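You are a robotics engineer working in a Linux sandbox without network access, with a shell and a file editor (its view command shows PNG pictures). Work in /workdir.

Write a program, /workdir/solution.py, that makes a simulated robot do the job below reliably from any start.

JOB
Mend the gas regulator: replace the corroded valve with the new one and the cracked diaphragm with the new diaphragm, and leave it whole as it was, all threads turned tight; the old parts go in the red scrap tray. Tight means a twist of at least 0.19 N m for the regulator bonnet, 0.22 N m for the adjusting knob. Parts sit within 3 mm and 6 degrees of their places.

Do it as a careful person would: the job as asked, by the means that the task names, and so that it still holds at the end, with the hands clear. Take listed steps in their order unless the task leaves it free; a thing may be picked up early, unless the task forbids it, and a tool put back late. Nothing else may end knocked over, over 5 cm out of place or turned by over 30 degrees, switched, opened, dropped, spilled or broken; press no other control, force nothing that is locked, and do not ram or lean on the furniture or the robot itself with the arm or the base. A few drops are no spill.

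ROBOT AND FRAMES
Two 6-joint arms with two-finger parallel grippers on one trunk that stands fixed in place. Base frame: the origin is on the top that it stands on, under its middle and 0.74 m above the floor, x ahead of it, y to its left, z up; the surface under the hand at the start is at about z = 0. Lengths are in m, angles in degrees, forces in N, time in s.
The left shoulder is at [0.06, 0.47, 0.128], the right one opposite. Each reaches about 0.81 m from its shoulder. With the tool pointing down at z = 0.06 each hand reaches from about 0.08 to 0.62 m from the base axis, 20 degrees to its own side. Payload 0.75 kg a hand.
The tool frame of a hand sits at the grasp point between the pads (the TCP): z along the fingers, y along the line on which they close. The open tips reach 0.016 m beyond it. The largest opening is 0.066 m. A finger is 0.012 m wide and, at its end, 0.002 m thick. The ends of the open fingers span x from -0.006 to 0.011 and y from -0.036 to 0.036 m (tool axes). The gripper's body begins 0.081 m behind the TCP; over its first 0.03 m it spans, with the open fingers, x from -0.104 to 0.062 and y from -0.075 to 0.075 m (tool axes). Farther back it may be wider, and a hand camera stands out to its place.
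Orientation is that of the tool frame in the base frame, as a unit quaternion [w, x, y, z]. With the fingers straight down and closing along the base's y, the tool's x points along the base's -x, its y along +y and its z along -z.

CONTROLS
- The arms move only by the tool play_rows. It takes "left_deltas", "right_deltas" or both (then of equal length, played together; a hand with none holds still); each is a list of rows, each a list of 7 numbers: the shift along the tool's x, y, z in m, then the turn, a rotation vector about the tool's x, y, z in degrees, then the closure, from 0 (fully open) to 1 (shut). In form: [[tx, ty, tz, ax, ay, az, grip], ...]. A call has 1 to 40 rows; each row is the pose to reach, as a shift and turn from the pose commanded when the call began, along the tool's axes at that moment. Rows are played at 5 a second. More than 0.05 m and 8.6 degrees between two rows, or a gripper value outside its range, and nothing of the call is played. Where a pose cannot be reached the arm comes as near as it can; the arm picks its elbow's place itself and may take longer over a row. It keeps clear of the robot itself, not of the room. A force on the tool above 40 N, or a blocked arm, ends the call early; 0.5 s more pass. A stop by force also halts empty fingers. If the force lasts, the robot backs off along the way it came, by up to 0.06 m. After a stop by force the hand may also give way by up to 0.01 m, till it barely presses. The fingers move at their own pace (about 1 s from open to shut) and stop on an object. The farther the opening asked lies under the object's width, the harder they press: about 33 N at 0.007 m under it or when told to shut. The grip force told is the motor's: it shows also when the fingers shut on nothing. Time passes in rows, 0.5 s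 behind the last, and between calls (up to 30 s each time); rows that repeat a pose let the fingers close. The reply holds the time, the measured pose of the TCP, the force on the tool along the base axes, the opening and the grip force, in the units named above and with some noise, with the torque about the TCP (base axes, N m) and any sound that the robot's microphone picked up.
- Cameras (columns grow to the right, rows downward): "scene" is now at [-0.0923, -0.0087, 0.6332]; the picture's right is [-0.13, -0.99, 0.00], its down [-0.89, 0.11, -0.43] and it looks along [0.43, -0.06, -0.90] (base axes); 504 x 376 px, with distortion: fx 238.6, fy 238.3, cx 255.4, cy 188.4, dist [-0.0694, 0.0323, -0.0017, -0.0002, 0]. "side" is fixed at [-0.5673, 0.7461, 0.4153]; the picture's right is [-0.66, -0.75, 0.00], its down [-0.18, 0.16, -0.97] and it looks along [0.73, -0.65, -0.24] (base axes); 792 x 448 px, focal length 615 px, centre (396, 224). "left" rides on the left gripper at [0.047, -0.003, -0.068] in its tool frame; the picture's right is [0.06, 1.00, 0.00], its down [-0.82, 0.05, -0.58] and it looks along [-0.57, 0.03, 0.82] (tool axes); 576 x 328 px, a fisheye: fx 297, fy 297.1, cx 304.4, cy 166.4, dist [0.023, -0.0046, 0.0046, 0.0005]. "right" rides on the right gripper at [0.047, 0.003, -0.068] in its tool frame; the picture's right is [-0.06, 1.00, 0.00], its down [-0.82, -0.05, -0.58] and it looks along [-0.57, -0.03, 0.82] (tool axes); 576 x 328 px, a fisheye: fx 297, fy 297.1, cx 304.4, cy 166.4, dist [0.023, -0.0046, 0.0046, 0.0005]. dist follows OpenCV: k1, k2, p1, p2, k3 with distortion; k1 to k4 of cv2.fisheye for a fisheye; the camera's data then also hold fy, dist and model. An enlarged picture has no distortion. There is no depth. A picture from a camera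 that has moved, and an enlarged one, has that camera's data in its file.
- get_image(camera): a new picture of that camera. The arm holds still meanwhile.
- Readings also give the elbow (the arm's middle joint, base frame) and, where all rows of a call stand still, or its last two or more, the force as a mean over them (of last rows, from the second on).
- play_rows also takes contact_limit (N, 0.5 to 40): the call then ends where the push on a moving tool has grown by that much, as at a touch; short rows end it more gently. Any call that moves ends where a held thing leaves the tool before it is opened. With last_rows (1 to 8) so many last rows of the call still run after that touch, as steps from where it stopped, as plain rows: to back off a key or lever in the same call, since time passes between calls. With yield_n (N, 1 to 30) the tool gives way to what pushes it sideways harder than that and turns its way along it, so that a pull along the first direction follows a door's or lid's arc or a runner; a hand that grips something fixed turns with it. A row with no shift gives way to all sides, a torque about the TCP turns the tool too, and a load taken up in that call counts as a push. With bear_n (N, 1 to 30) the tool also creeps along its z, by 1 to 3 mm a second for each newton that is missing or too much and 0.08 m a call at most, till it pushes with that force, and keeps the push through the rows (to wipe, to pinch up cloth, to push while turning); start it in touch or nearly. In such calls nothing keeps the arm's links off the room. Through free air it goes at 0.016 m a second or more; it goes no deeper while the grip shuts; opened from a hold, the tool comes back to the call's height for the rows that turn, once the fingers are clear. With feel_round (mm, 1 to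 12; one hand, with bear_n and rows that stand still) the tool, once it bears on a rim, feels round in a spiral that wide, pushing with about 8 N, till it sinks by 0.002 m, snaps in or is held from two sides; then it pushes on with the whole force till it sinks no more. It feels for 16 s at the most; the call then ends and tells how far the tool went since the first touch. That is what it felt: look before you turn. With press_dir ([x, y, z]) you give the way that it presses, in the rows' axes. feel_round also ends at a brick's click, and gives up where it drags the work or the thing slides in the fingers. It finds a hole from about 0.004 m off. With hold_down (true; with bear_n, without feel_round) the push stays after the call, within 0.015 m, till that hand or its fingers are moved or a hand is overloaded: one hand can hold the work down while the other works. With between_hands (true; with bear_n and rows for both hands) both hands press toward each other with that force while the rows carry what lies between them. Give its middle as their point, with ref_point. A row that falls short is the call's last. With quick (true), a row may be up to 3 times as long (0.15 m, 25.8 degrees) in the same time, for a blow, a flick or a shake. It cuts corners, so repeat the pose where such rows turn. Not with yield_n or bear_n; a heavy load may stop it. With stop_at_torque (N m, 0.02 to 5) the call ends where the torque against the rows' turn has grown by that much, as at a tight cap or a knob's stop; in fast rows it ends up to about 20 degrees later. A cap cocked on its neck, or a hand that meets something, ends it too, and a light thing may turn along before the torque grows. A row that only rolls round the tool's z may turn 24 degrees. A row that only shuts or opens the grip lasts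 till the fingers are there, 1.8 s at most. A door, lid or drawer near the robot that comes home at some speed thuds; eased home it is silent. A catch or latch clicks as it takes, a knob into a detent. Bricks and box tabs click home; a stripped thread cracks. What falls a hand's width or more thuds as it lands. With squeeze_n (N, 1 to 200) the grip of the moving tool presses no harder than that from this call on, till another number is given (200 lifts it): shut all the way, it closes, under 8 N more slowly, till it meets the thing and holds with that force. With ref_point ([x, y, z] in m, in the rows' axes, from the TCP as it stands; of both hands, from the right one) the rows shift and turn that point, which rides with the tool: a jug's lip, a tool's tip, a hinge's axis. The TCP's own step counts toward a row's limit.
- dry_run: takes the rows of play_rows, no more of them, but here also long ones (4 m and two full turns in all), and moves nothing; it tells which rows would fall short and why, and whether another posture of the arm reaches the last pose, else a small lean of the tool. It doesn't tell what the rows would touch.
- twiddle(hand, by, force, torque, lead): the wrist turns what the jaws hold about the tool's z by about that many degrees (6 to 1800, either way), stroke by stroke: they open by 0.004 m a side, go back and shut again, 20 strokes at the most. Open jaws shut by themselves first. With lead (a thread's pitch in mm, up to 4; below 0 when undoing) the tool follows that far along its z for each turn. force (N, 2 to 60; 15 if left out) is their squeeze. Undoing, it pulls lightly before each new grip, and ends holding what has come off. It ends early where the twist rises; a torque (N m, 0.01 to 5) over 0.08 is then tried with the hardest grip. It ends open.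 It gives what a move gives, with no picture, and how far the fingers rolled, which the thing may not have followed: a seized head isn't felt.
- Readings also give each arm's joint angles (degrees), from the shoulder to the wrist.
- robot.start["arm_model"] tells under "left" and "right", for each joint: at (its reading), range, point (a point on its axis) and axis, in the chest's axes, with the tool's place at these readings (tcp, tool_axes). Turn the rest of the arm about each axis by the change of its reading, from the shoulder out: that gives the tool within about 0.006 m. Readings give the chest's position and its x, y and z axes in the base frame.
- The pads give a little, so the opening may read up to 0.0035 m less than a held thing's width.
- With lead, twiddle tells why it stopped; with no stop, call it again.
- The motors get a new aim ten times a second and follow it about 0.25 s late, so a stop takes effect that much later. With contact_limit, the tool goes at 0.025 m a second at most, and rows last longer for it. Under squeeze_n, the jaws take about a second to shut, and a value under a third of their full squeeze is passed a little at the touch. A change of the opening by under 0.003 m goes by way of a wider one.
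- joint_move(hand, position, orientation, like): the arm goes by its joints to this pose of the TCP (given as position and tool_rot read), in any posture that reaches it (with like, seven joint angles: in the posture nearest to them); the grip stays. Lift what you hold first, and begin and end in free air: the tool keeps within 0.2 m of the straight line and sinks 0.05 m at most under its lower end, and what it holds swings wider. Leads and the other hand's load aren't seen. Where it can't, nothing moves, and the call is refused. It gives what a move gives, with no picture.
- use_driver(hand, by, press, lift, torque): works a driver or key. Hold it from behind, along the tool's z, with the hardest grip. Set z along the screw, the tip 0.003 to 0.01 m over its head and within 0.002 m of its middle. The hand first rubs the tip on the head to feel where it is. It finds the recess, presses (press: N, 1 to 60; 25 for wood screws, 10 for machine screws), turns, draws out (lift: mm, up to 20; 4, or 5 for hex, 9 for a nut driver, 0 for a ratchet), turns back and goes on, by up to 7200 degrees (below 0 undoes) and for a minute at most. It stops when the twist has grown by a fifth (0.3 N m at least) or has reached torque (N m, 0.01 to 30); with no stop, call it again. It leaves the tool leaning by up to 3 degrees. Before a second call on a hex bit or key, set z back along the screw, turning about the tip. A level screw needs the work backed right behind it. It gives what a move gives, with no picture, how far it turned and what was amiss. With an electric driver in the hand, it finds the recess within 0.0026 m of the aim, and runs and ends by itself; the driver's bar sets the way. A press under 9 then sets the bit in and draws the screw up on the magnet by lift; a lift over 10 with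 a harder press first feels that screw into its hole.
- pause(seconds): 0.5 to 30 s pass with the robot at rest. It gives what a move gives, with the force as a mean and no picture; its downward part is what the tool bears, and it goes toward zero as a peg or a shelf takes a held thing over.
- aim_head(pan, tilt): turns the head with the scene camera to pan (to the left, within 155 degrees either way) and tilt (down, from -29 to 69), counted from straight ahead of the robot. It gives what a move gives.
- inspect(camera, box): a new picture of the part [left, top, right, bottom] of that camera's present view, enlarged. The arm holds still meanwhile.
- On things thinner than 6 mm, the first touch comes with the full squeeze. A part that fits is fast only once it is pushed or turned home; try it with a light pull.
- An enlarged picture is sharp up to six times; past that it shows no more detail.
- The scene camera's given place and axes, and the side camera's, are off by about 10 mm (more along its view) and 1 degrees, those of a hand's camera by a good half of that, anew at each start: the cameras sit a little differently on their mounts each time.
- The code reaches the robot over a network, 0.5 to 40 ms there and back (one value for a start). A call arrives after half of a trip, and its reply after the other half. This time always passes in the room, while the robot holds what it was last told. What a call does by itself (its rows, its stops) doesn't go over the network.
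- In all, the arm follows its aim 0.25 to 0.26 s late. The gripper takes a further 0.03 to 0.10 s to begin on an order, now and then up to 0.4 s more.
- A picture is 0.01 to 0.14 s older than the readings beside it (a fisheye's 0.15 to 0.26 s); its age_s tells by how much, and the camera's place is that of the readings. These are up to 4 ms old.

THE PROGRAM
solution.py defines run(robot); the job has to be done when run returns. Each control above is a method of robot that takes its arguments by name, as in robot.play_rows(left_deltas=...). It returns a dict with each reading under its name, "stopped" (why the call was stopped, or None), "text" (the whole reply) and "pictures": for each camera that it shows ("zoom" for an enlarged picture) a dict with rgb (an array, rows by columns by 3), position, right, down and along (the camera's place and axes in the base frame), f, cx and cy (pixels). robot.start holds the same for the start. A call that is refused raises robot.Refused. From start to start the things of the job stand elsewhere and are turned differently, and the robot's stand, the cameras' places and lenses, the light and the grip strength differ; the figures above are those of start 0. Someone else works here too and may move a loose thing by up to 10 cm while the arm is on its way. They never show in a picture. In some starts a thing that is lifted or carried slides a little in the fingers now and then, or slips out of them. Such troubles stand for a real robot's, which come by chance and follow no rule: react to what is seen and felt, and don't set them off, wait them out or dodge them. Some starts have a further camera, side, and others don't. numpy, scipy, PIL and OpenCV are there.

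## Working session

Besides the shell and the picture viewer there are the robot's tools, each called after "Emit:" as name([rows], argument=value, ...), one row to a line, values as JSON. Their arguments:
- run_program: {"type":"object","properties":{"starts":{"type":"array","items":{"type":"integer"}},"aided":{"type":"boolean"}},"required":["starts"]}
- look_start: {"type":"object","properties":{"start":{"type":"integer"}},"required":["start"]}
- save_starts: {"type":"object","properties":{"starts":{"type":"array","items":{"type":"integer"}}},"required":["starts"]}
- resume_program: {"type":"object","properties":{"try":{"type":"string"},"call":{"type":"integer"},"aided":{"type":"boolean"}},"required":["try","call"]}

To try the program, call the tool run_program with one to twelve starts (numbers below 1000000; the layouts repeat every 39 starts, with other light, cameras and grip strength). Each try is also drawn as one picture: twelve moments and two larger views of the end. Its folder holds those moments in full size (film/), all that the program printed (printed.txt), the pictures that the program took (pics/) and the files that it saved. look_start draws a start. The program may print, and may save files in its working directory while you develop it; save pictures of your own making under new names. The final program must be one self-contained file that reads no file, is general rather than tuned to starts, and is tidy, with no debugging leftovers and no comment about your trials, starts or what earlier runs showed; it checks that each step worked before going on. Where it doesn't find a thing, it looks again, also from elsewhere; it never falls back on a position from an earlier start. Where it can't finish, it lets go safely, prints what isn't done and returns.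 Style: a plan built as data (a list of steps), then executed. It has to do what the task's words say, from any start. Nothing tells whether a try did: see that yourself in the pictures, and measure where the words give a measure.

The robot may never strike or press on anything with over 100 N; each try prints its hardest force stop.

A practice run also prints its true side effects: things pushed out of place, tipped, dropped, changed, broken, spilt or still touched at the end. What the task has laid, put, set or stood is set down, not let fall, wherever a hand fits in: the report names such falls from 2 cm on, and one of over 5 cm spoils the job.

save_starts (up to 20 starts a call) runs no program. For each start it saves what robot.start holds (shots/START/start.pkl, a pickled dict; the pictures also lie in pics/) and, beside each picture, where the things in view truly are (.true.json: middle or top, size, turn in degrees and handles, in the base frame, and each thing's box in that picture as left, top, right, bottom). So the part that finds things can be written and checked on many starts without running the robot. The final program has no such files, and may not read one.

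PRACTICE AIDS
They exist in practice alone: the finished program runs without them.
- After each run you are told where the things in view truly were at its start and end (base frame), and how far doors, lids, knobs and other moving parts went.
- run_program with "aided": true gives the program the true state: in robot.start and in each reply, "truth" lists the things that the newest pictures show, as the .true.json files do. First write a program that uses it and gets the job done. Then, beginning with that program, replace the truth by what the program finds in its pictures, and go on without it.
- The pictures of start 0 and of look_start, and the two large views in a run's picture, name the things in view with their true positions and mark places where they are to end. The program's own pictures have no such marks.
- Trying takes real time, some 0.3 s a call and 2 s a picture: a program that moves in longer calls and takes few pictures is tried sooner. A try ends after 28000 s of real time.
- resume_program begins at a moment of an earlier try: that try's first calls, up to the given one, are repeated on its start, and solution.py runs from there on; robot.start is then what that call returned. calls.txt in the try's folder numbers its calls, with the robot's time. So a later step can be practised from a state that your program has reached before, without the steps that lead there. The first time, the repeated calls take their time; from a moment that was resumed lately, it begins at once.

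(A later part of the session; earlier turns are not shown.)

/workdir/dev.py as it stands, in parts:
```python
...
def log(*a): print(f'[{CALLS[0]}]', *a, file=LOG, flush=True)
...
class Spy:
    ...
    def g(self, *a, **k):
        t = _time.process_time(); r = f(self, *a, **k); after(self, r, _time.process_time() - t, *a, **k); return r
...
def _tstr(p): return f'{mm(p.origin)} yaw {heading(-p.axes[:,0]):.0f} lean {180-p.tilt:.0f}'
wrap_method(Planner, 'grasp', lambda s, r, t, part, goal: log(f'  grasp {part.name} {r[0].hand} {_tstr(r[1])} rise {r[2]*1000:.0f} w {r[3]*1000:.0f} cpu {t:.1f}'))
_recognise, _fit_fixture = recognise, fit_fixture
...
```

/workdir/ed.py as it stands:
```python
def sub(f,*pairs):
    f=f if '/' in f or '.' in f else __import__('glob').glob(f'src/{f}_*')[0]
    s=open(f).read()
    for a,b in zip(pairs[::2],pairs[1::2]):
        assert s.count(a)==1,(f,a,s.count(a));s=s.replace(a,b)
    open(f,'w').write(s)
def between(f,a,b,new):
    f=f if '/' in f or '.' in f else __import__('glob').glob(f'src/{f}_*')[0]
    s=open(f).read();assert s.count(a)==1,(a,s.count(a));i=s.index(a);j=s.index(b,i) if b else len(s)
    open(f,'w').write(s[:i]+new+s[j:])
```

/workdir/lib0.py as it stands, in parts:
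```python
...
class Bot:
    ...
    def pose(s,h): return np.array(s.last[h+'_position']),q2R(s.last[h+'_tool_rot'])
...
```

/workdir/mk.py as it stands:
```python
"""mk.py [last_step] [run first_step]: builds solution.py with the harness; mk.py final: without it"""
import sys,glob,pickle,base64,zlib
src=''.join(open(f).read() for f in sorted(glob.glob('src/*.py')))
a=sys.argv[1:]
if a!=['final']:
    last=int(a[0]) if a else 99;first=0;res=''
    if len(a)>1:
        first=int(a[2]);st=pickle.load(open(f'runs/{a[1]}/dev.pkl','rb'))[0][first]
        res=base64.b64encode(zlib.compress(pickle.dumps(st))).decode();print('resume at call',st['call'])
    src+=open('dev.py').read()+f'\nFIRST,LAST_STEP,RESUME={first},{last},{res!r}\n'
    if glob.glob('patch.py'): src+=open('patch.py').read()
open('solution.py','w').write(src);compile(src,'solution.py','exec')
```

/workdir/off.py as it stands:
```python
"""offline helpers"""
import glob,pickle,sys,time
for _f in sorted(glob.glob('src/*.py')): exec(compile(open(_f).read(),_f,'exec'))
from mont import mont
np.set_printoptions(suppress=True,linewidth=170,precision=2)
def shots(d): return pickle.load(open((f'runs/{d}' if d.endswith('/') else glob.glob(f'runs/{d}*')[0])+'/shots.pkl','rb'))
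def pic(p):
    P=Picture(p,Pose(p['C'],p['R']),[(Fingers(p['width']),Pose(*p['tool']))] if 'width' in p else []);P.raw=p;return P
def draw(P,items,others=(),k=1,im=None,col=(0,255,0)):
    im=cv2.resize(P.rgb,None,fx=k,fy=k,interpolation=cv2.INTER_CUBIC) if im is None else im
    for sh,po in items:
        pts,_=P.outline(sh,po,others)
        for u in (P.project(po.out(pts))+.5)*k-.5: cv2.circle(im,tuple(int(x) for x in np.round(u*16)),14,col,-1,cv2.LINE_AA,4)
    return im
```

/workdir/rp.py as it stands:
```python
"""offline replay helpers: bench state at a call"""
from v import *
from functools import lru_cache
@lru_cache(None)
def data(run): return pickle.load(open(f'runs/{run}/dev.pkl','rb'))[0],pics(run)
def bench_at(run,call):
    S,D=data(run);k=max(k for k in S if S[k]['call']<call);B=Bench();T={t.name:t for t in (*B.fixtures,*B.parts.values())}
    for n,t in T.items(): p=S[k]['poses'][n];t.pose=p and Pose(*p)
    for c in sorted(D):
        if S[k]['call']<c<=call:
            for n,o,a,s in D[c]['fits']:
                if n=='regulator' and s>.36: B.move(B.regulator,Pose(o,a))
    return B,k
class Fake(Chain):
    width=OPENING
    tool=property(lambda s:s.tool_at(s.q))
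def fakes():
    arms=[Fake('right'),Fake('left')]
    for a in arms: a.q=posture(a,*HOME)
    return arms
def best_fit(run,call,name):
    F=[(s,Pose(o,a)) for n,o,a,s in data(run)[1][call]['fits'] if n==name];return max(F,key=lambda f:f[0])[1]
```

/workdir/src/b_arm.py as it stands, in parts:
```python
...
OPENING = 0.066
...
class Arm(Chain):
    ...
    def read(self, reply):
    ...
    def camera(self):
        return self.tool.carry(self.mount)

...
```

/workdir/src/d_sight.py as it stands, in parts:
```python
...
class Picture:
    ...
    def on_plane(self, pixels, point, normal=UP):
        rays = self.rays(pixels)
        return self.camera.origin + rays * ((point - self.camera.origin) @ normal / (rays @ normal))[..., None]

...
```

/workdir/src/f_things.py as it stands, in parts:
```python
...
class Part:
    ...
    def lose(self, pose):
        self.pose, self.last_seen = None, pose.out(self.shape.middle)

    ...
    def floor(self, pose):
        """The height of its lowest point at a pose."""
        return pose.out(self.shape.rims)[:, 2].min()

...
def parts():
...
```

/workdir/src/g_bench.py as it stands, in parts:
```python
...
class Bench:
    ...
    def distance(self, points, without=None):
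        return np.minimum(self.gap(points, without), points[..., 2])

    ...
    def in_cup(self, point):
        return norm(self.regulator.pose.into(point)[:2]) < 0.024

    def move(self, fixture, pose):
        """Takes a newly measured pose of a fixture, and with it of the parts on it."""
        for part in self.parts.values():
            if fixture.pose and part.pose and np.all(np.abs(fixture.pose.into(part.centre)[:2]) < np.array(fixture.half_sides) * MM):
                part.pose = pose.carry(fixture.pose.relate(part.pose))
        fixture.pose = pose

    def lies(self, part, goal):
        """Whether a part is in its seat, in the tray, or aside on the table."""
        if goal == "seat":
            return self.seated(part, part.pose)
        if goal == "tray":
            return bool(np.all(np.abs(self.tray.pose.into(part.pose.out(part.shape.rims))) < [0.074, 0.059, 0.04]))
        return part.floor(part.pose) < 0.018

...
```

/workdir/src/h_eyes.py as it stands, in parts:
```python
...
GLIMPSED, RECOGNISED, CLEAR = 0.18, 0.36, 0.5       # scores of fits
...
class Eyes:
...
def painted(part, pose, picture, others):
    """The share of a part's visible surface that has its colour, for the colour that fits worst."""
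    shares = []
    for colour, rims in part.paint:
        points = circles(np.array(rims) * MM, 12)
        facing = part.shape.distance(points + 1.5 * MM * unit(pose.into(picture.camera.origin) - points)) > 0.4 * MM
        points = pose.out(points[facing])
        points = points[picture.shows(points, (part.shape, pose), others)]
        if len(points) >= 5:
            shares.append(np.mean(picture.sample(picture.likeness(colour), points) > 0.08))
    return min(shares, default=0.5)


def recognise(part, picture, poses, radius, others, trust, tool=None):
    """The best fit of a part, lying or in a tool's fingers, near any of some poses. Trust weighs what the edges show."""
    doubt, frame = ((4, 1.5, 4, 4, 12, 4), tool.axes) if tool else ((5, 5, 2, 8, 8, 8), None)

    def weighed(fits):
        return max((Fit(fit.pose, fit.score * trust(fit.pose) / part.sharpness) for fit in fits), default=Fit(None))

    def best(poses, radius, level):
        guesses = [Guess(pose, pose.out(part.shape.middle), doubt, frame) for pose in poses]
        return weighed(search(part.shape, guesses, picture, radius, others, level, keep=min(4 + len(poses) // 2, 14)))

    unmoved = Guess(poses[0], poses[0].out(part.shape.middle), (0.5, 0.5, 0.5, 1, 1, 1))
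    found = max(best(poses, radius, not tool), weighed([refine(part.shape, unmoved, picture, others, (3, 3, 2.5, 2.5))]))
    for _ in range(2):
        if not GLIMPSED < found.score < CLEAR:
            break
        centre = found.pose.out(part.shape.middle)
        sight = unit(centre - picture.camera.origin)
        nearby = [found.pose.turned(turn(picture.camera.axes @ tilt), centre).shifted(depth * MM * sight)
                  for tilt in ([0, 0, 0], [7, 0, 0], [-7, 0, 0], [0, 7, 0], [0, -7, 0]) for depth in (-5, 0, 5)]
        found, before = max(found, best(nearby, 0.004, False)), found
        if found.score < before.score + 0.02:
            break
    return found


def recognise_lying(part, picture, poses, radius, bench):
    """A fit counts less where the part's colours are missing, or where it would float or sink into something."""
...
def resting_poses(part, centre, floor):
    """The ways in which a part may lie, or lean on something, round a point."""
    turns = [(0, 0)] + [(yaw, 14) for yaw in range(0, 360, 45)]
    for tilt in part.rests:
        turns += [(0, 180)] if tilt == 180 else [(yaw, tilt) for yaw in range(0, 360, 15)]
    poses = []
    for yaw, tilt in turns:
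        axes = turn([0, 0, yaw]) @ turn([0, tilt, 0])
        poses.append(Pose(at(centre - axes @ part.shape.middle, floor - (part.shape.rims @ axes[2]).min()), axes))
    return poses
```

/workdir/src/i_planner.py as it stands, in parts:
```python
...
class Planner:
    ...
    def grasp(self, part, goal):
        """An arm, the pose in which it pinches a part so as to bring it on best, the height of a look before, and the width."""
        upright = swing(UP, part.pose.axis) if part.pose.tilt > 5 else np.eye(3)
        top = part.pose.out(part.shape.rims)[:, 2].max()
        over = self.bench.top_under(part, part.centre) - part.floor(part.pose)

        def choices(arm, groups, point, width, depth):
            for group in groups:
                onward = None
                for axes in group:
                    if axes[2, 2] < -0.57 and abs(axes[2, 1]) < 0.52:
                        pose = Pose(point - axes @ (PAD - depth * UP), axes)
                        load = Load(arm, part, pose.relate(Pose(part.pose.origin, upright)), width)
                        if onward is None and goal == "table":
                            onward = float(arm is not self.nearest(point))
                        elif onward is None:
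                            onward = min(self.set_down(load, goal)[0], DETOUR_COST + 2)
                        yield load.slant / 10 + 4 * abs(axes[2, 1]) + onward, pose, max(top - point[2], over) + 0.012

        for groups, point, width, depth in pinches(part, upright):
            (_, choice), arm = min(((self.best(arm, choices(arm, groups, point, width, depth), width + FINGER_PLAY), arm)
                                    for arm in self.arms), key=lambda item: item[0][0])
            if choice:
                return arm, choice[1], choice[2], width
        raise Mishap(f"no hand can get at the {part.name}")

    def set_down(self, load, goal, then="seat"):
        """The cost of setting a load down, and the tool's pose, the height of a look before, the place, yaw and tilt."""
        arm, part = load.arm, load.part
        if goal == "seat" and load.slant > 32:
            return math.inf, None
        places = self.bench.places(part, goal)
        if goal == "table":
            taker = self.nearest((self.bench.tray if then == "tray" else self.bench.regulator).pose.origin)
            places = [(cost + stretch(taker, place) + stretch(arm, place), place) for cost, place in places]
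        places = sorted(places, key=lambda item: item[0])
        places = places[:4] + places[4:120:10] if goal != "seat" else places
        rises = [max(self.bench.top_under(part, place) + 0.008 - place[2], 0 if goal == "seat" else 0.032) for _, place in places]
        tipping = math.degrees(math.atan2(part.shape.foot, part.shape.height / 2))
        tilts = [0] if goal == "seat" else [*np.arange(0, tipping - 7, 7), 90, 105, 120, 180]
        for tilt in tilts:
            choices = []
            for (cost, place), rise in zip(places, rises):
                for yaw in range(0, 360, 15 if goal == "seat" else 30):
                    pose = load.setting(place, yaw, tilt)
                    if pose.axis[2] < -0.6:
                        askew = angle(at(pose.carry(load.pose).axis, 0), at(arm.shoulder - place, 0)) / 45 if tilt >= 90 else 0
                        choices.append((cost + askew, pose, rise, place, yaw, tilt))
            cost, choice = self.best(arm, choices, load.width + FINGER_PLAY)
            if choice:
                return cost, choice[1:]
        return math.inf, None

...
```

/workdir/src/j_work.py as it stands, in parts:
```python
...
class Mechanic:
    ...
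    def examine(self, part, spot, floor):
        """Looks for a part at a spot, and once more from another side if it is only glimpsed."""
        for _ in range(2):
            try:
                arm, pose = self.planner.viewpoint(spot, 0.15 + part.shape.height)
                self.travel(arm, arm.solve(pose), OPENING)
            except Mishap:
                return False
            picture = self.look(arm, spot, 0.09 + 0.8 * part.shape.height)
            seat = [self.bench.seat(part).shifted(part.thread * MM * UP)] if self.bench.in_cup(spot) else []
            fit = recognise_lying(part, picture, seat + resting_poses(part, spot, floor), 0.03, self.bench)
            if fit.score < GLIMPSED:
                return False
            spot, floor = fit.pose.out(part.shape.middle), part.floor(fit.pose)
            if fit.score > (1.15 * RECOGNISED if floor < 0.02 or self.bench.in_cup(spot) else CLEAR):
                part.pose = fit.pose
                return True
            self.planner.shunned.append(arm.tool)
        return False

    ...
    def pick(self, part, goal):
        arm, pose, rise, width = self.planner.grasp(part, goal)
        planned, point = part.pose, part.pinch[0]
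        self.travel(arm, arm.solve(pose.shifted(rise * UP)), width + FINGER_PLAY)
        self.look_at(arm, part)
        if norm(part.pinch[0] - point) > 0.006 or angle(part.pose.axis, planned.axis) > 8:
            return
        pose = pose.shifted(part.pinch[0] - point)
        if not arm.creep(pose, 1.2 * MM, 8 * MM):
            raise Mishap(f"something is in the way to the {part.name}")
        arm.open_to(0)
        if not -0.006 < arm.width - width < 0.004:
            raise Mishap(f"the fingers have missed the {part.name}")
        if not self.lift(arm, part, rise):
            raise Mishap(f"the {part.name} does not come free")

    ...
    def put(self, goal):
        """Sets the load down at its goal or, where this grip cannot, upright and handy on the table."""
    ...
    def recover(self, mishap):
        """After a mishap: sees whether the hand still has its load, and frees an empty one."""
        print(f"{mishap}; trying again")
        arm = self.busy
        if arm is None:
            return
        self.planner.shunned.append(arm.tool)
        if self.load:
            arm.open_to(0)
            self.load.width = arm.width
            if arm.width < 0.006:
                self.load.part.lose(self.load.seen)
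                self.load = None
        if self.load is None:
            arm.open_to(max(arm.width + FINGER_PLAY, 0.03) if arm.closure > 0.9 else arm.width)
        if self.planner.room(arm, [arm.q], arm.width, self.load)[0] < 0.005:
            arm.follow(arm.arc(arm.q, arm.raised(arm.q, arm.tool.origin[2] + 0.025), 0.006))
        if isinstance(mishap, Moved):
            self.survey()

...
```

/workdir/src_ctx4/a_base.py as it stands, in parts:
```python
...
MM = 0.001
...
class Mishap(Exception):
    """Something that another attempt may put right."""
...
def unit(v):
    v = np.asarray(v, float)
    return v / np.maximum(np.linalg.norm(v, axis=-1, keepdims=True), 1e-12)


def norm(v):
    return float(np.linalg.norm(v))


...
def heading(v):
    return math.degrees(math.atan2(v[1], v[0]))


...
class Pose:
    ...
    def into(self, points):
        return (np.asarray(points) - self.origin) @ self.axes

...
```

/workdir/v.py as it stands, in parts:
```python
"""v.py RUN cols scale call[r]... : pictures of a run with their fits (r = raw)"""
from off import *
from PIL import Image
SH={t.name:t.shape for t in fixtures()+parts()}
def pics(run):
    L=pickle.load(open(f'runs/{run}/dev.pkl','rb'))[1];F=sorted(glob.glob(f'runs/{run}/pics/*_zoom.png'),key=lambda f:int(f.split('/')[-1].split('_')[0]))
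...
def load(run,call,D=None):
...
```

View /workdir/pics/m.png

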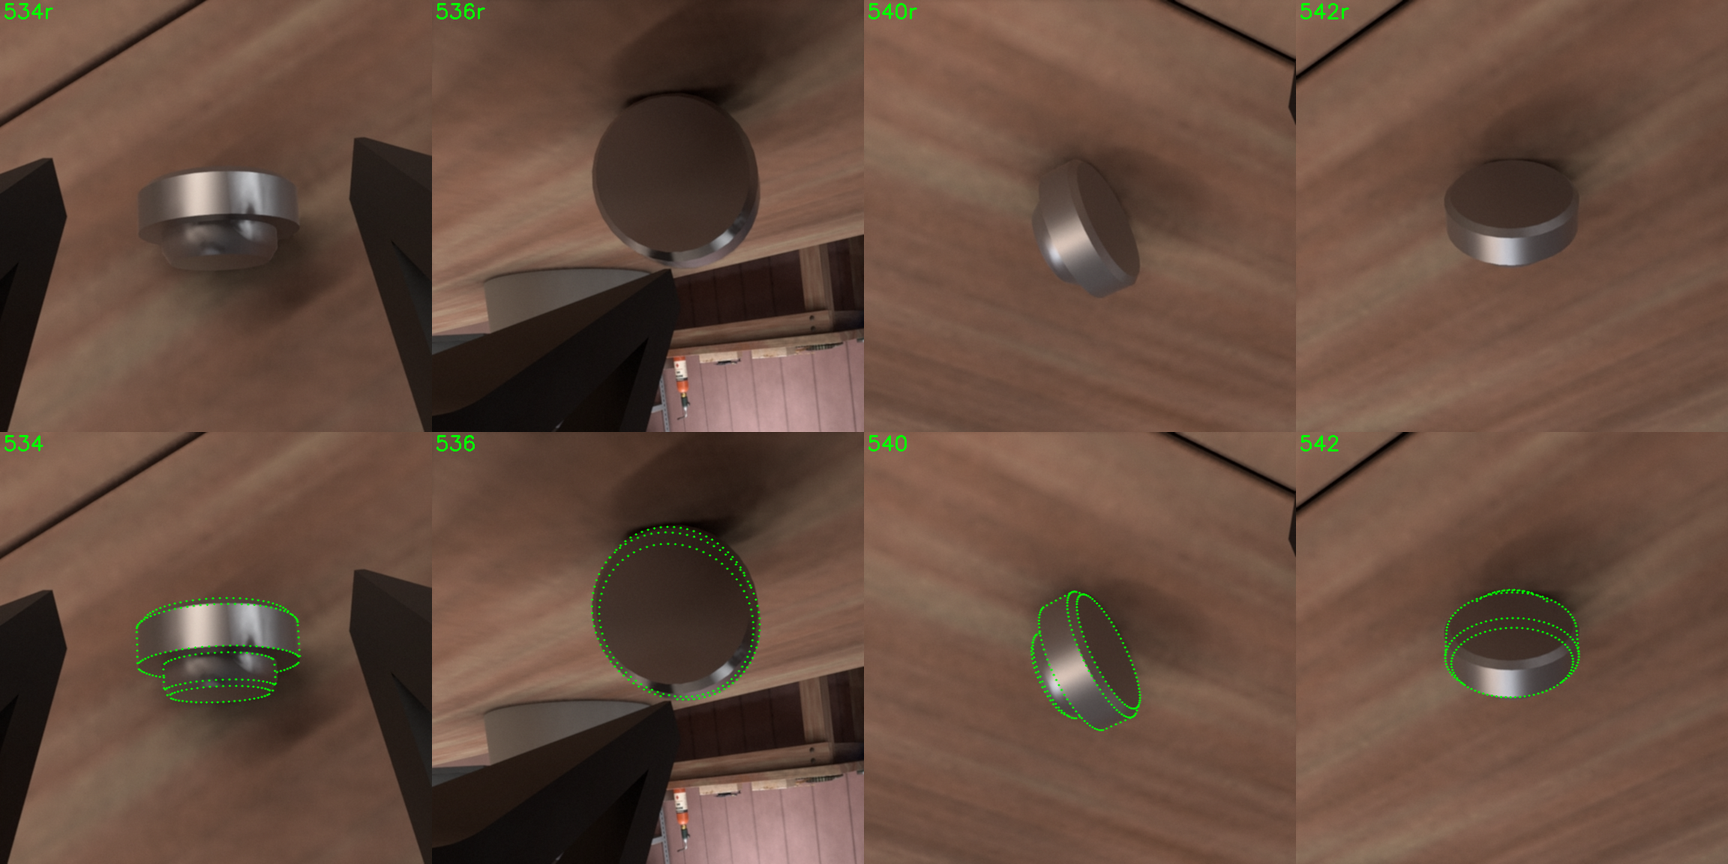

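```bash
cd /workdir && sed -n 805,935p runs/024_start12/log.txt | grep -v -E "fit (tray|board|leaflet)" | cut -c1-190 | head -130
```

```text
[822]       r n15 at [ 324.  -422.5  245. ] err [-6.  -2.5 -5. ] q5 3 F [ 0.3  0.3 -2.2] Tz -0.07 w 65.9
[823]       l n18 at [315.9  25.8 120.2] err [ 0.3 -1.7  0.7] q5 -57 F [-2.8  6.2 -0.2] Tz 0.08 w 65.9
[824]    see button n58 0.21 [305.4 -13.6  70.7] tilt 87.3@76 
[825]       l n18 at [328.8 420.9 247.8] err [-1.2  0.9 -2.2] q5 4 F [ 2.6 -1.4  1.1] Tz -0.09 w 65.9
[826]       r n17 at [288.3 -50.5 143.2] err [7.7 1.4 3.1] q5 -0 F [-0.9 -1.8 -0.3] Tz 0.01 w 65.9
[827]    see button n58 0.25 [300.7 -15.5  66.9] tilt 63.0@-94 
[828]       r n9 at [ 346.7 -269.8   92.4] err [-3.8 -0.9 -6. ] q5 5 F [3.7 2.1 0.3] Tz -0.01 w 65.9
[829]    see button n58 0.04 [ 391.4 -257.6   37.3] tilt 90.1@179 
[830]       r n16 at [252.  -61.6 181.4] err [ 3.7 -0.4  7. ] q5 -51 F [-2.  -5.6 -3. ] Tz -0.01 w 65.9
[831]    fit regulator 0.64 [236.1 -31.7  -0.4] yaw -110.6
[831]    see button n59 0.50 [236.4 -32.8  81.5] tilt 13.1@-55 
[831]   grasp button right [237.5 -34.4 106. ] yaw 125 lean 13 rise 39 w 32 cpu 1.2
[832]      open 44 -> 44.2 at [252.  -61.2 181.5] Tz -0.03
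[833]       r n6 at [235.1 -33.6 140.9] err [-2.4  0.8 -3.9] q5 -65 F [2.9 5.  0.1] Tz -0.03 w 44.2
[834]    fit regulator 0.65 [236.1 -32.   -0.2] yaw -111.0
[834]    see button n1 0.20 [235.7 -32.7  81. ] tilt 22.0@-46 
[834]    see button n58 0.29 [238.8 -36.9  80.2] tilt 10.3@101 
[834]   MISHAP the button is not where it was
[835]      open 44 -> 44.2 at [234.9 -34.3 140.7] Tz -0.05
[836]      open 66 -> 65.9 at [234.7 -34.9 141. ] Tz 0.00
[837]       r n11 at [266.2 -34.5 180.1] err [2.8 0.3 4.8] q5 -105 F [-1.7 -4.5 -2.1] Tz -0.03 w 65.9
[838]    fit regulator 0.58 [236.1 -31.6  -0.5] yaw -110.4
[838]    see button n59 0.55 [236.7 -30.   85.8] tilt 21.7@-32 
[838]   grasp button right [240.8 -34.7 109.3] yaw -180 lean 22 rise 35 w 32 cpu 1.2
[839]      open 44 -> 44.2 at [265.8 -33.8 180.8] Tz -0.03
[840]       r n7 at [238.4 -35.  141.7] err [-2.4 -0.3 -2.5] q5 -124 F [0.3 0.4 1.4] Tz -0.05 w 44.2
[841]    fit regulator 0.52 [236.  -31.5  -0.4] yaw -110.1
[841]    see button n1 0.10 [248.7 -37.8  85.9] tilt 17.9@-21 
[841]    see button n58 0.07 [246.  -34.8  83.1] tilt 13.1@171 
[841]   MISHAP the button is not where it was
[842]      open 44 -> 44.2 at [238.3 -36.1 140.9] Tz -0.01
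[843]      open 66 -> 65.9 at [238.1 -36.6 141. ] Tz 0.01
[844]       r n7 at [265.7 -31.1 175. ] err [ 0.6  0.6 -0.4] q5 -105 F [ 0.1  1.2 -1.7] Tz 0.02 w 65.9
[845]    fit regulator 0.57 [236.1 -31.6  -0.6] yaw -110.3
[845]    see button n59 0.51 [241.8 -31.5  84.7] tilt 12.5@-172 
[845]   grasp button right [233.3 -33.7 107.7] yaw -157 lean 13 rise 34 w 32 cpu 1.2
[846]      open 44 -> 44.2 at [265.2 -31.2 176.3] Tz -0.06
[847]       r n4 at [233.5 -33.6 141.7] err [ 0.2  0.  -0.5] q5 -128 F [ 2.4  4.9 -0.3] Tz -0.01 w 44.2
[848]    fit regulator 0.62 [235.9 -31.7  -0.4] yaw -110.3
[848]    see button n1 0.57 [238.9 -30.2  82.9] tilt 7.7@-144 
[849]       r nudge at [231.8 -33.6 141.6] err [ 0.4 -0.8 -0.1] tilt 0.1 F [ 2.   5.9 -0.1] w 44.2
[850]       r nudge at [230.6 -33.  135.4] err [-0.7 -0.2  1.8] tilt 0.7 F [ 2.   5.2 -0.4] w 44.2
[851]       r nudge at [231.1 -33.3 127.2] err [-0.3 -0.6 -0.2] tilt 1.1 F [2.  4.9 0.2] w 44.2
[852]       r nudge at [230.4 -32.7 122.7] err [-0.9  0.1  3.5] tilt 0.8 F [ 0.3 -0.2  1.3] w 44.2
[853]       r nudge at [230.4 -32.6 114.8] err [-0.9  0.2  0.1] tilt 0.2 F [1.5 0.9 2.2] w 44.2
[854]       r nudge at [231.  -32.8 105.6] err [-0.3 -0.1 -1.2] tilt 0.2 F [0.5 0.6 2. ] w 44.2
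[854]     creep True miss [-0.3 -0.1 -0.4]
[855]      open 0 -> 31.0 at [231.1 -33.4 105.6] Tz 0.03
[856]       r nudge at [230.2 -34.5 105.6] err [-0.8 -1.1 -6. ] tilt 0.4 F [ 0.3 -0.1 -1.5] w 31.0
[857]       r nudge at [231.4 -34.  106.5] err [ 0.3 -0.6  0.9] tilt 0.4 F [ 0.8  1.7 -2. ] w 31.0
[858]       r nudge at [230.7 -34.  110.6] err [-0.4 -0.6 -1.8] tilt 0.5 F [ 0.1 -0.4 -2.4] w 31.0
[859]       r nudge at [230.9 -33.7 115.4] err [-0.2 -0.4 -1.2] tilt 0.3 F [ 0.3  0.3 -2.9] w 31.0
[860]       r nudge at [231.2 -33.2 122. ] err [0.2 0.1 0.5] tilt 0.4 F [ 0.7 -0.1 -2.9] w 31.0
[861]       r nudge at [230.3 -32.7 128.9] err [-0.8  0.6  0.9] tilt 0.1 F [ 0.6  0.1 -2.8] w 31.0
[862]       r nudge at [231.6 -33.9 133.1] err [ 0.5 -0.5 -1.8] tilt 0.5 F [ 0.2  0.3 -2.3] w 31.0
[863]       r nudge at [230.9 -32.7 140.8] err [-0.1  0.6  1.7] tilt 0.4 F [-0.3 -0.8 -2.3] w 31.0
[863]     creep True miss [-0.1  0.6  0.7]
[864]    fit regulator 0.67 [236.  -31.8  -0.2] yaw -110.3
[864]    see button n1 0.42 [231.3 -32.5 114.7] tilt 6.9@5 inhand [-5.1 -1.7 25.5] slant 19.8
[865]       r n2 at [231.3 -31.9 141.8] err [-1.1  0.7  1.9] q5 -129 F [ 1.7  4.9 -0.5] Tz -0.07 w 31.0
[866]    fit regulator 0.64 [235.8 -31.7  -0.4] yaw -110.3
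[866]    see button n1 0.48 [234.5 -31.4 115.5] tilt 2.3@65 inhand [-5.6 -1.4 25.9] slant 21.1 TRUE [0.096, -0.185, 0.016] t90
[867]       r nudge at [231.7 -32.9 141.9] err [-0.3  0.2  0.1] tilt 0.5 F [ 1.7  5.2 -0.8] w 31.0
[868]       r nudge at [231.3 -32.6 138.6] err [-0.8  0.5  0.8] tilt 0.8 F [2.7 4.7 0.3] w 31.0
[869]       r nudge at [232.1 -33.3 138.2] err [-0.  -0.3 -0.5] tilt 0.9 F [ 2.3  5.3 -1. ] w 31.0
[870]       r nudge at [232.9 -32.6 137.8] err [0.8 0.5 3.6] tilt 1.3 F [ 2.4  3.8 -0.6] w 31.0
[871]       r nudge at [231.1 -33.8 136.4] err [-1.  -0.7 -1.4] tilt 0.8 F [ 1.   1.9 -0.4] w 31.0
[872]       r nudge at [232.  -32.7 136.9] err [-0.1  0.4  0.5] tilt 1.2 F [ 0.4  3.9 -0.7] w 31.0
[873]       r nudge at [232.1 -33.7 134.8] err [ 0.  -0.6  1.9] tilt 1.1 F [ 0.5  1.  -0.5] w 31.0
[874]       r nudge at [232.  -33.9 134.6] err [-0.1 -0.9 -0.2] tilt 1.0 F [ 0.1 -0.6  0.8] w 31.0
[875]       r nudge at [231.4 -34.4 134.3] err [-0.6 -1.3 -0.3] tilt 0.1 F [-1.2 -3.5 -1. ] w 31.0
[876]       r nudge at [232.9 -32.9 135. ] err [0.8 0.2 0.7] tilt 0.6 F [-1.6 -4.4 -0.4] w 31.0
[877]       r nudge at [231.7 -32.4 134.2] err [-0.4  0.6 -0.9] tilt 0.2 F [-0.6 -2.7 -0.7] w 31.0
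[878]       r nudge at [232.7 -32.  130.7] err [0.6 1.1 0.5] tilt 0.5 F [ 0.1 -2.7 -0.4] w 31.0
[879]       r nudge at [231.9 -32.2 130.1] err [-0.2  0.9 -0.5] tilt 0.4 F [-0.4 -1.6  0.7] w 31.0
[880]       r nudge at [232.1 -33.8 129.5] err [-0.  -0.7 -0.7] tilt 1.0 F [-0.3 -2.1 -0.1] w 31.0
[881]       r nudge at [230.8 -32.5 128.5] err [-1.3  0.6 -0.9] tilt 0.7 F [ 0.2 -1.2 -0.2] w 31.0
[882]       r nudge at [232.1 -33.4 128.8] err [ 0.1 -0.3  0.3] tilt 1.0 F [-0.5 -2.5 -0.3] w 31.0
[883]       r nudge at [232.1 -33.4 127.3] err [ 0.  -0.3  0.9] tilt 0.8 F [0.4 2.2 0. ] w 31.0
[884]       r nudge at [232.2 -32.3 126.7] err [0.1 0.7 0.9] tilt 0.5 F [-1.   0.1  1.3] w 31.0
[885]       r nudge at [231.8 -33.5 124. ] err [-0.3 -0.4 -2.6] tilt 0.6 F [0.2 1.  0.1] w 31.0
[885]     creep True miss [-0.3 -0.4 -2.3]
[886]    fit regulator 0.62 [236.  -31.8  -0.7] yaw -110.3
[886]    see button n1 0.47 [235.6 -32.2  97.9] tilt 1.2@125 inhand [-5.5 -1.4 25.9] slant 20.8
[887]      open 45 -> 44.8 at [231.7 -33.9 124. ] Tz -0.08
[888]       r n3 at [233.2 -33.6 138.4] err [ 1.5  0.3 -2.4] q5 -127 F [-0.3  0.8 -1.9] Tz -0.01 w 44.8
[889]    fit regulator 0.49 [236.1 -31.6  -0.1] yaw -110.4
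[889]    see button n1 0.27 [241.8 -29.7  98.7] tilt 2.7@-22 
[889]    see button n58 0.29 [253.  -29.9 101.3] tilt 18.3@160 
[889]   MISHAP the button is not where it was
[890]      open 45 -> 44.8 at [232.3 -33.  140.2] Tz 0.00
[891]      open 66 -> 65.9 at [232.2 -32.2 140. ] Tz 0.02
[892]       r n10 at [257.3 -46.8 179. ] err [-0.7 -1.5  3.6] q5 -77 F [-2.  -5.9 -1.2] Tz 0.08 w 65.9
[893]    fit regulator 0.55 [236.4 -31.9  -0.4] yaw -110.6
[893]    see button n59 0.23 [248.3 -27.5 100.1] tilt 0.9@174 
[894]       r n24 at [195.9 -28.7 173.8] err [ 0.4 -1.5 -2.7] q5 72 F [ 0.4  1.2 -0.7] Tz 0.07 w 65.9
[895]    fit regulator 0.62 [235.7 -32.   -0.3] yaw -110.6
[895]    see button n59 0.09 [249.7 -30.8 103.2] tilt 9.8@139 
[897]       r n19 at [ 327.9 -420.7  246.2] err [-2.1 -0.7 -3.8] q5 2 F [4.5 0.3 0.6] Tz -0.02 w 65.9
[899]    fit regulator 0.55 [236.2 -32.   -0.5] yaw -110.5
[909]       r n31 at [ 149.7 -164.5   80.1] err [0.6 4.5 3.6] q5 -139 F [ 0.6 -1.2  1. ] Tz 0.01 w 65.9
[910]    see button n58 0.12 [  89.3 -182.1   14.7] tilt 90.0@-32  TRUE [0.096, -0.185, 0.016] t90
[912]       r n31 at [ 328.9 -424.   245.1] err [-1.1 -4.  -4.9] q5 2 F [ 0.5 -0.2 -2.1] Tz 0.05 w 65.9
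[914]    fit regulator 0.55 [236.2 -32.   -0.5] yaw -110.6
[924]       r n31 at [ 150.4 -163.    79.6] err [1.2 6.1 3.1] q5 -139 F [ 0.5 -0.3  1. ] Tz -0.04 w 65.9
[925]    see button n58 0.12 [  89.6 -182.2   14.8] tilt 90.0@-32  TRUE [0.096, -0.185, 0.016] t90
[926]       r n14 at [ 293.8 -139.5  131.1] err [ 0.5 -3.3 -0.4] q5 -65 F [-2.9 -2.8 -1. ] Tz 0.03 w 65.9
[927]    see button n58 0.20 [273.5 -99.7  62.3] tilt 45.0@-118 
[928]       r n33 at [271.8 -78.3 149.7] err [ 0.5  0.2 -0.8] q5 141 F [2.4 3.3 0.3] Tz 0.05 w 65.9
[929]    see button n58 0.21 [272.3 -89.5  64.1] tilt 50.9@38 
[930]       r n18 at [ 330.3 -422.1  248.6] err [ 0.3 -2.1 -1.4] q5 2 F [2.7 1.1 1.7] Tz -0.02 w 65.9
[931]       l n18 at [275.8  34.4 120.3] err [2.8 2.4 0.8] q5 6 F [-1.6  4.5 -1.3] Tz -0.04 w 65.9
[932]    see button n58 0.25 [296.8  -3.5  58.1] tilt 19.1@-142 
[933]       l n10 at [317.9  35.6 120.7] err [ 2.5 -0.9 -1.4] q5 -58 F [-2.8  5.4 -1.2] Tz 0.04 w 65.9
[934]    see button n58 0.25 [303.9  -4.5  56.8] tilt 19.2@110 
[935]       l n18 at [329.2 418.6 252.5] err [-0.8 -1.4  2.5] q5 4 F [ 3.7 -1.7  0.4] Tz -0.03 w 65.9
[936]       r n9 at [ 221.2 -219.9  240.3] err [1.2 0.1 0.3] q5 -4 F [-2.6 -1.9 -2.3] Tz -0.05 w 65.9
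[938]       r n15 at [ 301.1 -280.5  219.5] err [ 1.1 -0.5 -0.5] q5 -101 F [2.3 2.5 1.2] Tz -0.07 w 65.9
[940]       r n7 at [ 298.9 -102.8  223.9] err [-1.1 -2.8  3.9] q5 -117 F [-3.4 -4.1 -2.3] Tz -0.05 w 65.9
[942]       r n13 at [239.  -16.3 219.2] err [-1.   3.7 -0.8] q5 -36 F [2.1 3.8 0.2] Tz 0.03 w 65.9
[944]       r n8 at [ 298.6 -121.4  222.2] err [-1.4 -1.4  2.2] q5 -42 F [-3.1 -4.4 -3.3] Tz -0.03 w 65.9
[946]       r n10 at [ 320.3 -248.9  195.2] err [ 0.3  1.1 -4.8] q5 -102 F [4.2 1.4 1.1] Tz -0.04 w 65.9
[948]       r n18 at [203.7 -80.5 225.3] err [ 3.7 -0.5  5.3] q5 56 F [-0.7 -3.1 -1.2] Tz 0.04 w 65.9
[950]       r n9 at [ 219.2 -160.5  215.6] err [-0.8 -0.5 -4.4] q5 84 F [1.7 2.6 0.4] Tz 0.06 w 65.9
[952]       r n8 at [ 251.4 -201.6  221.6] err [ 1.4 -1.6  1.6] q5 130 F [-1.4 -3.6 -1.5] Tz 0.05 w 65.9
```

```bash
cd /workdir && python3 v.py 024_start1 4 0.75 237 239 299 304 2>&1 | tail -3; python3 - <<'EOF'
from ed import *
sub('i','''[*np.arange(0, tipping - 7, 7), 90, 105, 120, 180]''','''[*np.arange(0, tipping - 7, 7), *part.rests, 180]''')
EOF
```

```text
(no output)
```

View /workdir/pics/m.png

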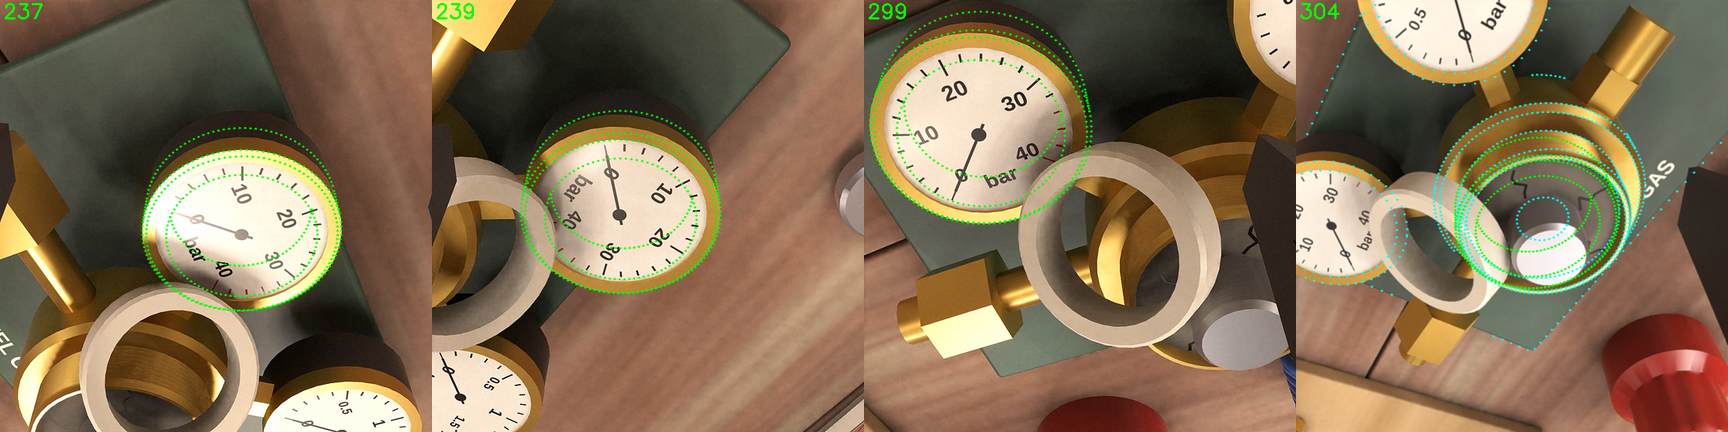

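```bash
cd /workdir && python3 - <<'EOF'
from ed import *
sub('h','''    turns = [(0, 0)] + [(yaw, 14) for yaw in range(0, 360, 45)]
''','''    turns = [(0, 0)] + [(yaw, 14) for yaw in range(0, 360, 45)] + [(yaw, 33) for yaw in range(0, 360, 30) if floor > 0.02]
''')
sub('h','''        facing = part.shape.distance(points + 1.5 * MM * unit(pose.into(picture.camera.origin) - points)) > 0.4 * MM
''','''        facing = part.shape.distance(points + 1.5 * MM * unit(pose.into(picture.camera.origin) - points)) > 0.4 * MM
        if colour == "steel":       # polished: where it does not face up, it mirrors the table
            facing &= part.shape.distance(points + 1.5 * MM * pose.axes[2]) > 1.2 * MM
''')
EOF
cat > t30.py <<'EOF'
from rp import *
import time
def go(run,calls,name,rad=(0.03,0.045)):
    for c in calls:
        B,k=bench_at(run,c);P=load(run,c,data(run)[1]);part=B.parts[name];part.pose=None
        f=[f for f in P.fits if f[0]==name][-1][1]
        spot=P.on_plane(P.size/2,f.out(part.shape.middle));floor=max(part.floor(f),0)
        out=[]
        for r in rad:
            t=time.time();g=recognise_lying(part,P,resting_poses(part,spot,floor),r,B)
            out.append(f'{g.score:.2f} {np.round(g.pose.out(part.shape.middle)*1e3) if g.pose else None} t{g.pose.tilt if g.pose else 0:.0f} {time.time()-t:.1f}s')
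        print(run,c,np.round(spot*1e3),round(floor*1e3),*out,sep=' | ')
go('024_start1',[237,239,254,269,299,304,307,331,333,335],'ring')
go('024_start12',[534,536,540,542,557,559,571,615,617,620,623,824,827,831,838,845,910,925,927,929,932],'button',(0.03,))
EOF
python3 t30.py
```

```text
024_start1 | 237 | [298.  55.  62.] | 56 | 0.29 [302.  50.  62.] t0 5.4s | 0.29 [302.  50.  62.] t0 5.1s
024_start1 | 239 | [302.  49.  60.] | 53 | 0.17 [295.  48.  64.] t14 2.6s | 0.17 [295.  48.  64.] t14 2.6s
024_start1 | 254 | [270.  22.  63.] | 50 | 0.70 [268.  21.  71.] t35 2.3s | 0.70 [268.  21.  71.] t35 2.2s
024_start1 | 269 | [272.  20.  59.] | 52 | 0.70 [268.  21.  71.] t35 2.4s | 0.70 [268.  21.  71.] t35 2.3s
024_start1 | 299 | [274.  27.  63.] | 57 | 0.71 [268.  21.  71.] t35 3.7s | 0.71 [268.  21.  71.] t35 3.7s
024_start1 | 304 | [253.  -1.  75.] | 69 | 0.17 [247.  -8.  79.] t14 2.5s | 0.17 [247.  -8.  79.] t14 2.6s
024_start1 | 307 | [241.   4.  75.] | 68 | 0.12 [235.   9.  79.] t11 2.5s | 0.12 [235.   9.  79.] t11 2.6s
024_start1 | 331 | [303.  48.  62.] | 54 | 0.16 [290.  51.  63.] t12 2.6s | 0.16 [290.  51.  63.] t12 2.6s
024_start1 | 333 | [297.  47.  59.] | 53 | 0.14 [284.  39.  63.] t13 2.5s | 0.14 [284.  39.  63.] t13 2.5s
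024_start1 | 335 | [239.   9.  75.] | 69 | 0.14 [235.   2.  76.] t2 2.3s | 0.14 [235.   2.  76.] t2 2.4s
024_start12 | 534 | [  97. -186.   16.] | 0 | 0.37 [  95. -186.   16.] t90 0.9s
024_start12 | 536 | [  86. -165.   13.] | 0 | 0.20 [-402.  113.   11.] t8 0.9s
024_start12 | 540 | [ 100. -184.   15.] | 0 | 0.40 [  96. -186.   15.] t90 0.9s
024_start12 | 542 | [  95. -185.   12.] | 2 | 0.53 [  96. -186.   15.] t90 1.1s
024_start12 | 557 | [  98. -196.   15.] | 0 | 0.41 [  96. -187.   15.] t89 1.0s
024_start12 | 559 | [  95. -186.   15.] | 0 | 0.38 [  96. -186.   15.] t89 1.0s
024_start12 | 571 | [  64. -163.   13.] | 0 | 0.34 [ -83. -113.   14.] t91 0.9s
024_start12 | 615 | [268. -91.  64.] | 54 | 0.24 [283. -98.  66.] t33 2.5s
024_start12 | 617 | [279. -99.  64.] | 54 | 0.24 [281. -96.  63.] t16 2.6s
024_start12 | 620 | [295.  -9.  66.] | 55 | 0.24 [302.   2.  67.] t33 2.7s
024_start12 | 623 | [298.  -5.  69.] | 56 | 0.24 [294. -16.  66.] t23 3.4s
024_start12 | 824 | [298.  -8.  71.] | 55 | 0.23 [304.  -1.  67.] t19 3.0s
024_start12 | 827 | [306.  -7.  70.] | 56 | 0.24 [300. -22.  70.] t62 3.0s
024_start12 | 831 | [238. -40.  89.] | 79 | 0.58 [237. -33.  87.] t34 2.7s
024_start12 | 838 | [242. -34.  93.] | 82 | 0.56 [239. -31.  92.] t21 2.2s
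024_start12 | 845 | [242. -32.  92.] | 83 | 0.53 [239. -31.  86.] t14 3.1s
024_start12 | 910 | [ 109. -193.   15.] | 0 | 0.44 [  96. -186.   15.] t90 1.0s
024_start12 | 925 | [ 109. -193.   15.] | 0 | 0.43 [  96. -186.   15.] t90 0.9s
024_start12 | 927 | [269. -93.  68.] | 55 | 0.25 [283. -99.  68.] t33 3.0s
024_start12 | 929 | [ 271. -104.   69.] | 56 | 0.21 [276. -91.  68.] t36 2.9s
024_start12 | 932 | [297.  -5.  65.] | 55 | 0.23 [300.  -2.  65.] t16 3.1s
```

```bash
cd /workdir && python3 - <<'EOF'
from ed import *
sub('h','''    found = max(best(poses, radius, not tool), weighed(''','''    from_above = not tool and unit(picture.camera.origin - unmoved.about)[2] > 0.5
    found = max(best(poses, radius, from_above), weighed(''')
sub('j','''            if fit.score > (1.15 * RECOGNISED if floor < 0.02 or self.bench.in_cup(spot) else CLEAR):
''','''            if self.bench.in_cup(spot) and floor < (part.seat - 4) * MM:
                return False
            if fit.score > (1.15 * RECOGNISED if floor < 0.02 or self.bench.in_cup(spot) else CLEAR):
''')
EOF
cat > t31.py <<'EOF'
from rp import *
run='024_start12'
for prev,c in ((534,536),(564,571),(649,654),(732,737)):
    B,k=bench_at(run,c);P=load(run,c,data(run)[1]);part=B.parts['button'];part.pose=best_fit(run,prev,'button')
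    g=recognise_lying(part,P,[part.pose],0.012,B);h=recognise_lying(part,P,resting_poses(part,part.centre,part.floor(part.pose)),0.025,B)
    for g in (g,h): print(c,f'{g.score:.2f}',np.round(g.pose.out(part.shape.middle)*1e3,1),round(g.pose.tilt),round(heading(g.pose.axis)),np.round(P.camera.origin*1e3))
EOF
python3 t31.py
```

```text
536 0.54 [  94.8 -185.9   14.6] 90 -30 [ 157. -241.   47.]
536 0.54 [  94.8 -185.9   14.6] 90 -30 [ 157. -241.   47.]
571 0.56 [  95.5 -186.5   14.7] 90 -32 [ 168. -235.   55.]
571 0.57 [  95.4 -186.5   14.7] 90 -32 [ 168. -235.   55.]
654 0.57 [  95.8 -186.3   14.8] 90 -32 [ 159. -237.   52.]
654 0.58 [  95.8 -186.4   14.8] 90 -32 [ 159. -237.   52.]
737 0.56 [  95.5 -186.6   14.8] 90 -32 [ 161. -237.   51.]
737 0.56 [  95.5 -186.6   14.8] 90 -32 [ 161. -237.   51.]
```

```bash
cd /workdir && python3 - <<'EOF'
from ed import *
sub('i','''                return arm, choice[1], choice[2], width
        raise Mishap(f"no hand can get at the {part.name}")
''','''                return arm, choice[1], choice[2], width
        return None
''')
sub('g','''    def move(self, fixture, pose):''','''    def neighbours(self, part):
        """The parts that lie loose close to a part."""
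        return [other for other in self.parts.values() if other.pose and other is not part
                and not self.lies(other, "seat") and norm(other.centre - part.centre) < 0.09]

    def move(self, fixture, pose):''')
sub('j','''        arm, pose, rise, width = self.planner.grasp(part, goal)
''','''        """Takes up a part or, where no hand can get at it, a part that is in its way."""
        way = self.planner.grasp(part, goal)
        if way is None:
            for other in self.bench.neighbours(part):
                if self.planner.grasp(other, "table"):
                    return self.pick(other, "table")
            part.lose(part.pose)
            raise Mishap(f"no hand can get at the {part.name}")
        arm, pose, rise, width = way
''')
sub('j','''            if self.load:
                self.put(goal)
''','''            if self.load:
                self.put(goal if self.load.part is part else "table")
''')
s=open('dev.py').read()
s=s.replace("lambda s, r, t, part, goal: log(f'  grasp {part.name} {r[0].hand}","lambda s, r, t, part, goal: log(f'  grasp {part.name} NONE' if r is None else f'  grasp {part.name} {r[0].hand}")
open('dev.py','w').write(s)
EOF
cat > lost.py <<'EOF'

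_init3 = Mechanic.__init__
def _m3(self, robot):
    _init3(self, robot)
    for a in self.arms: a.aim = a.resting_aim; a.closure = float(np.clip(1 - a.width / OPENING, 0, 1))
    self.busy = None
    for n in LOST: self.bench.parts[n].pose = None
Mechanic.__init__ = _m3
EOF
cp lost.py patch.py; echo "LOST=['new diaphragm']" >> patch.py; python3 mk.py 12 024_start16 11; tail -3 runs/024_start16/calls.txt | cut -c1-150
```

```text
resume at call 398
725 1193.2 s play_rows
726 1193.2 s inspect
727 1199.5 s play_rows
```

Emit:
resume_program(try="024_start16", call=727, aided=true)

```text
start 16: the program ran to its end; ended at 1657 s after 167 calls; force stops 0; side effects: none; picture: runs/025_start16/film.png
truly, at the start (base frame, m): regulator body middle [0.172, -0.005, 0.036], turned -99.0 degrees; new valve middle [0.305, 0.011, 0.011], turned 146.0 degrees; new diaphragm middle [0.245, 0.272, 0.019], turned -100.0 degrees; regulator bonnet middle [0.164, -0.004, 0.093], turned -99.0 degrees; adjusting knob middle [0.164, -0.004, 0.133], turned -99.0 degrees; scrap tray top [0.278, -0.267, 0.004], turned -117.0 degrees; red scrap tray middle [0.278, -0.267, 0.014], turned -117.0 degrees; service board middle [0.273, 0.293, 0.005], turned -75.0 degrees; regulator leaflet middle [0.548, -0.04, 0.133], turned -91.0 degrees
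truly, at the end (base frame, m): regulator body middle [0.172, -0.005, 0.036], turned -99.0 degrees; new valve middle [0.164, -0.004, 0.069], turned 143.0 degrees; new diaphragm middle [0.288, 0.028, 0.014], turned -81.0 degrees; slip ring middle [0.378, -0.167, 0.006], turned -145.0 degrees; pressure spring middle [0.076, -0.137, 0.019], turned -89.0 degrees; spring button middle [0.152, -0.153, 0.008], turned -93.0 degrees; regulator bonnet middle [0.302, -0.077, 0.035], turned 31.0 degrees; adjusting knob middle [0.302, -0.077, 0.075], turned 31.0 degrees; corroded valve middle [0.29, -0.299, 0.015], turned -132.0 degrees; cracked diaphragm middle [0.273, -0.23, 0.014], turned -104.0 degrees; scrap tray top [0.278, -0.267, 0.004], turned -117.0 degrees; red towel middle [0.277, 0.57, 0.02], its own corners [[0.239, 0.565, 0.001], [0.199, 0.5, 0.022], [0.226, 0.526, 0.032], [0.307, 0.692, 0.001]], 25% lying open; service board middle [0.273, 0.293, 0.005], turned -75.0 degrees; red scrap tray middle [0.278, -0.267, 0.014], turned -117.0 degrees; blue t-shirt middle [0.536, 0.623, 0.044], its own corners (two of the hem, then the upper outer ends) [[0.526, 0.718, 0.005], [0.554, 0.613, 0.002], [0.406, 0.703, 0.012], [0.595, 0.693, 0.001]], the middle of its top edge [0.504, 0.513, 0.004], 12% lying open
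the new diaphragm is not where it was; trying again
the new diaphragm is not where it was; trying again
the new diaphragm is not where it was; trying again
the new diaphragm is not where it was; trying again
the new diaphragm is not where it was; trying again
the new diaphragm is not where it was; trying again
the new diaphragm is not where it was; trying again
the new diaphragm is not where it was; trying again
the new diaphragm is not where it was; trying again
the new diaphragm is not where it was; trying again
the new diaphragm is not where it was; trying again
the new diaphragm is not where it was; trying again
the new diaphragm is not where it was; trying again
Stopped: the new diaphragm cannot be brought to the seat. Not done: fit the new diaphragm.
```

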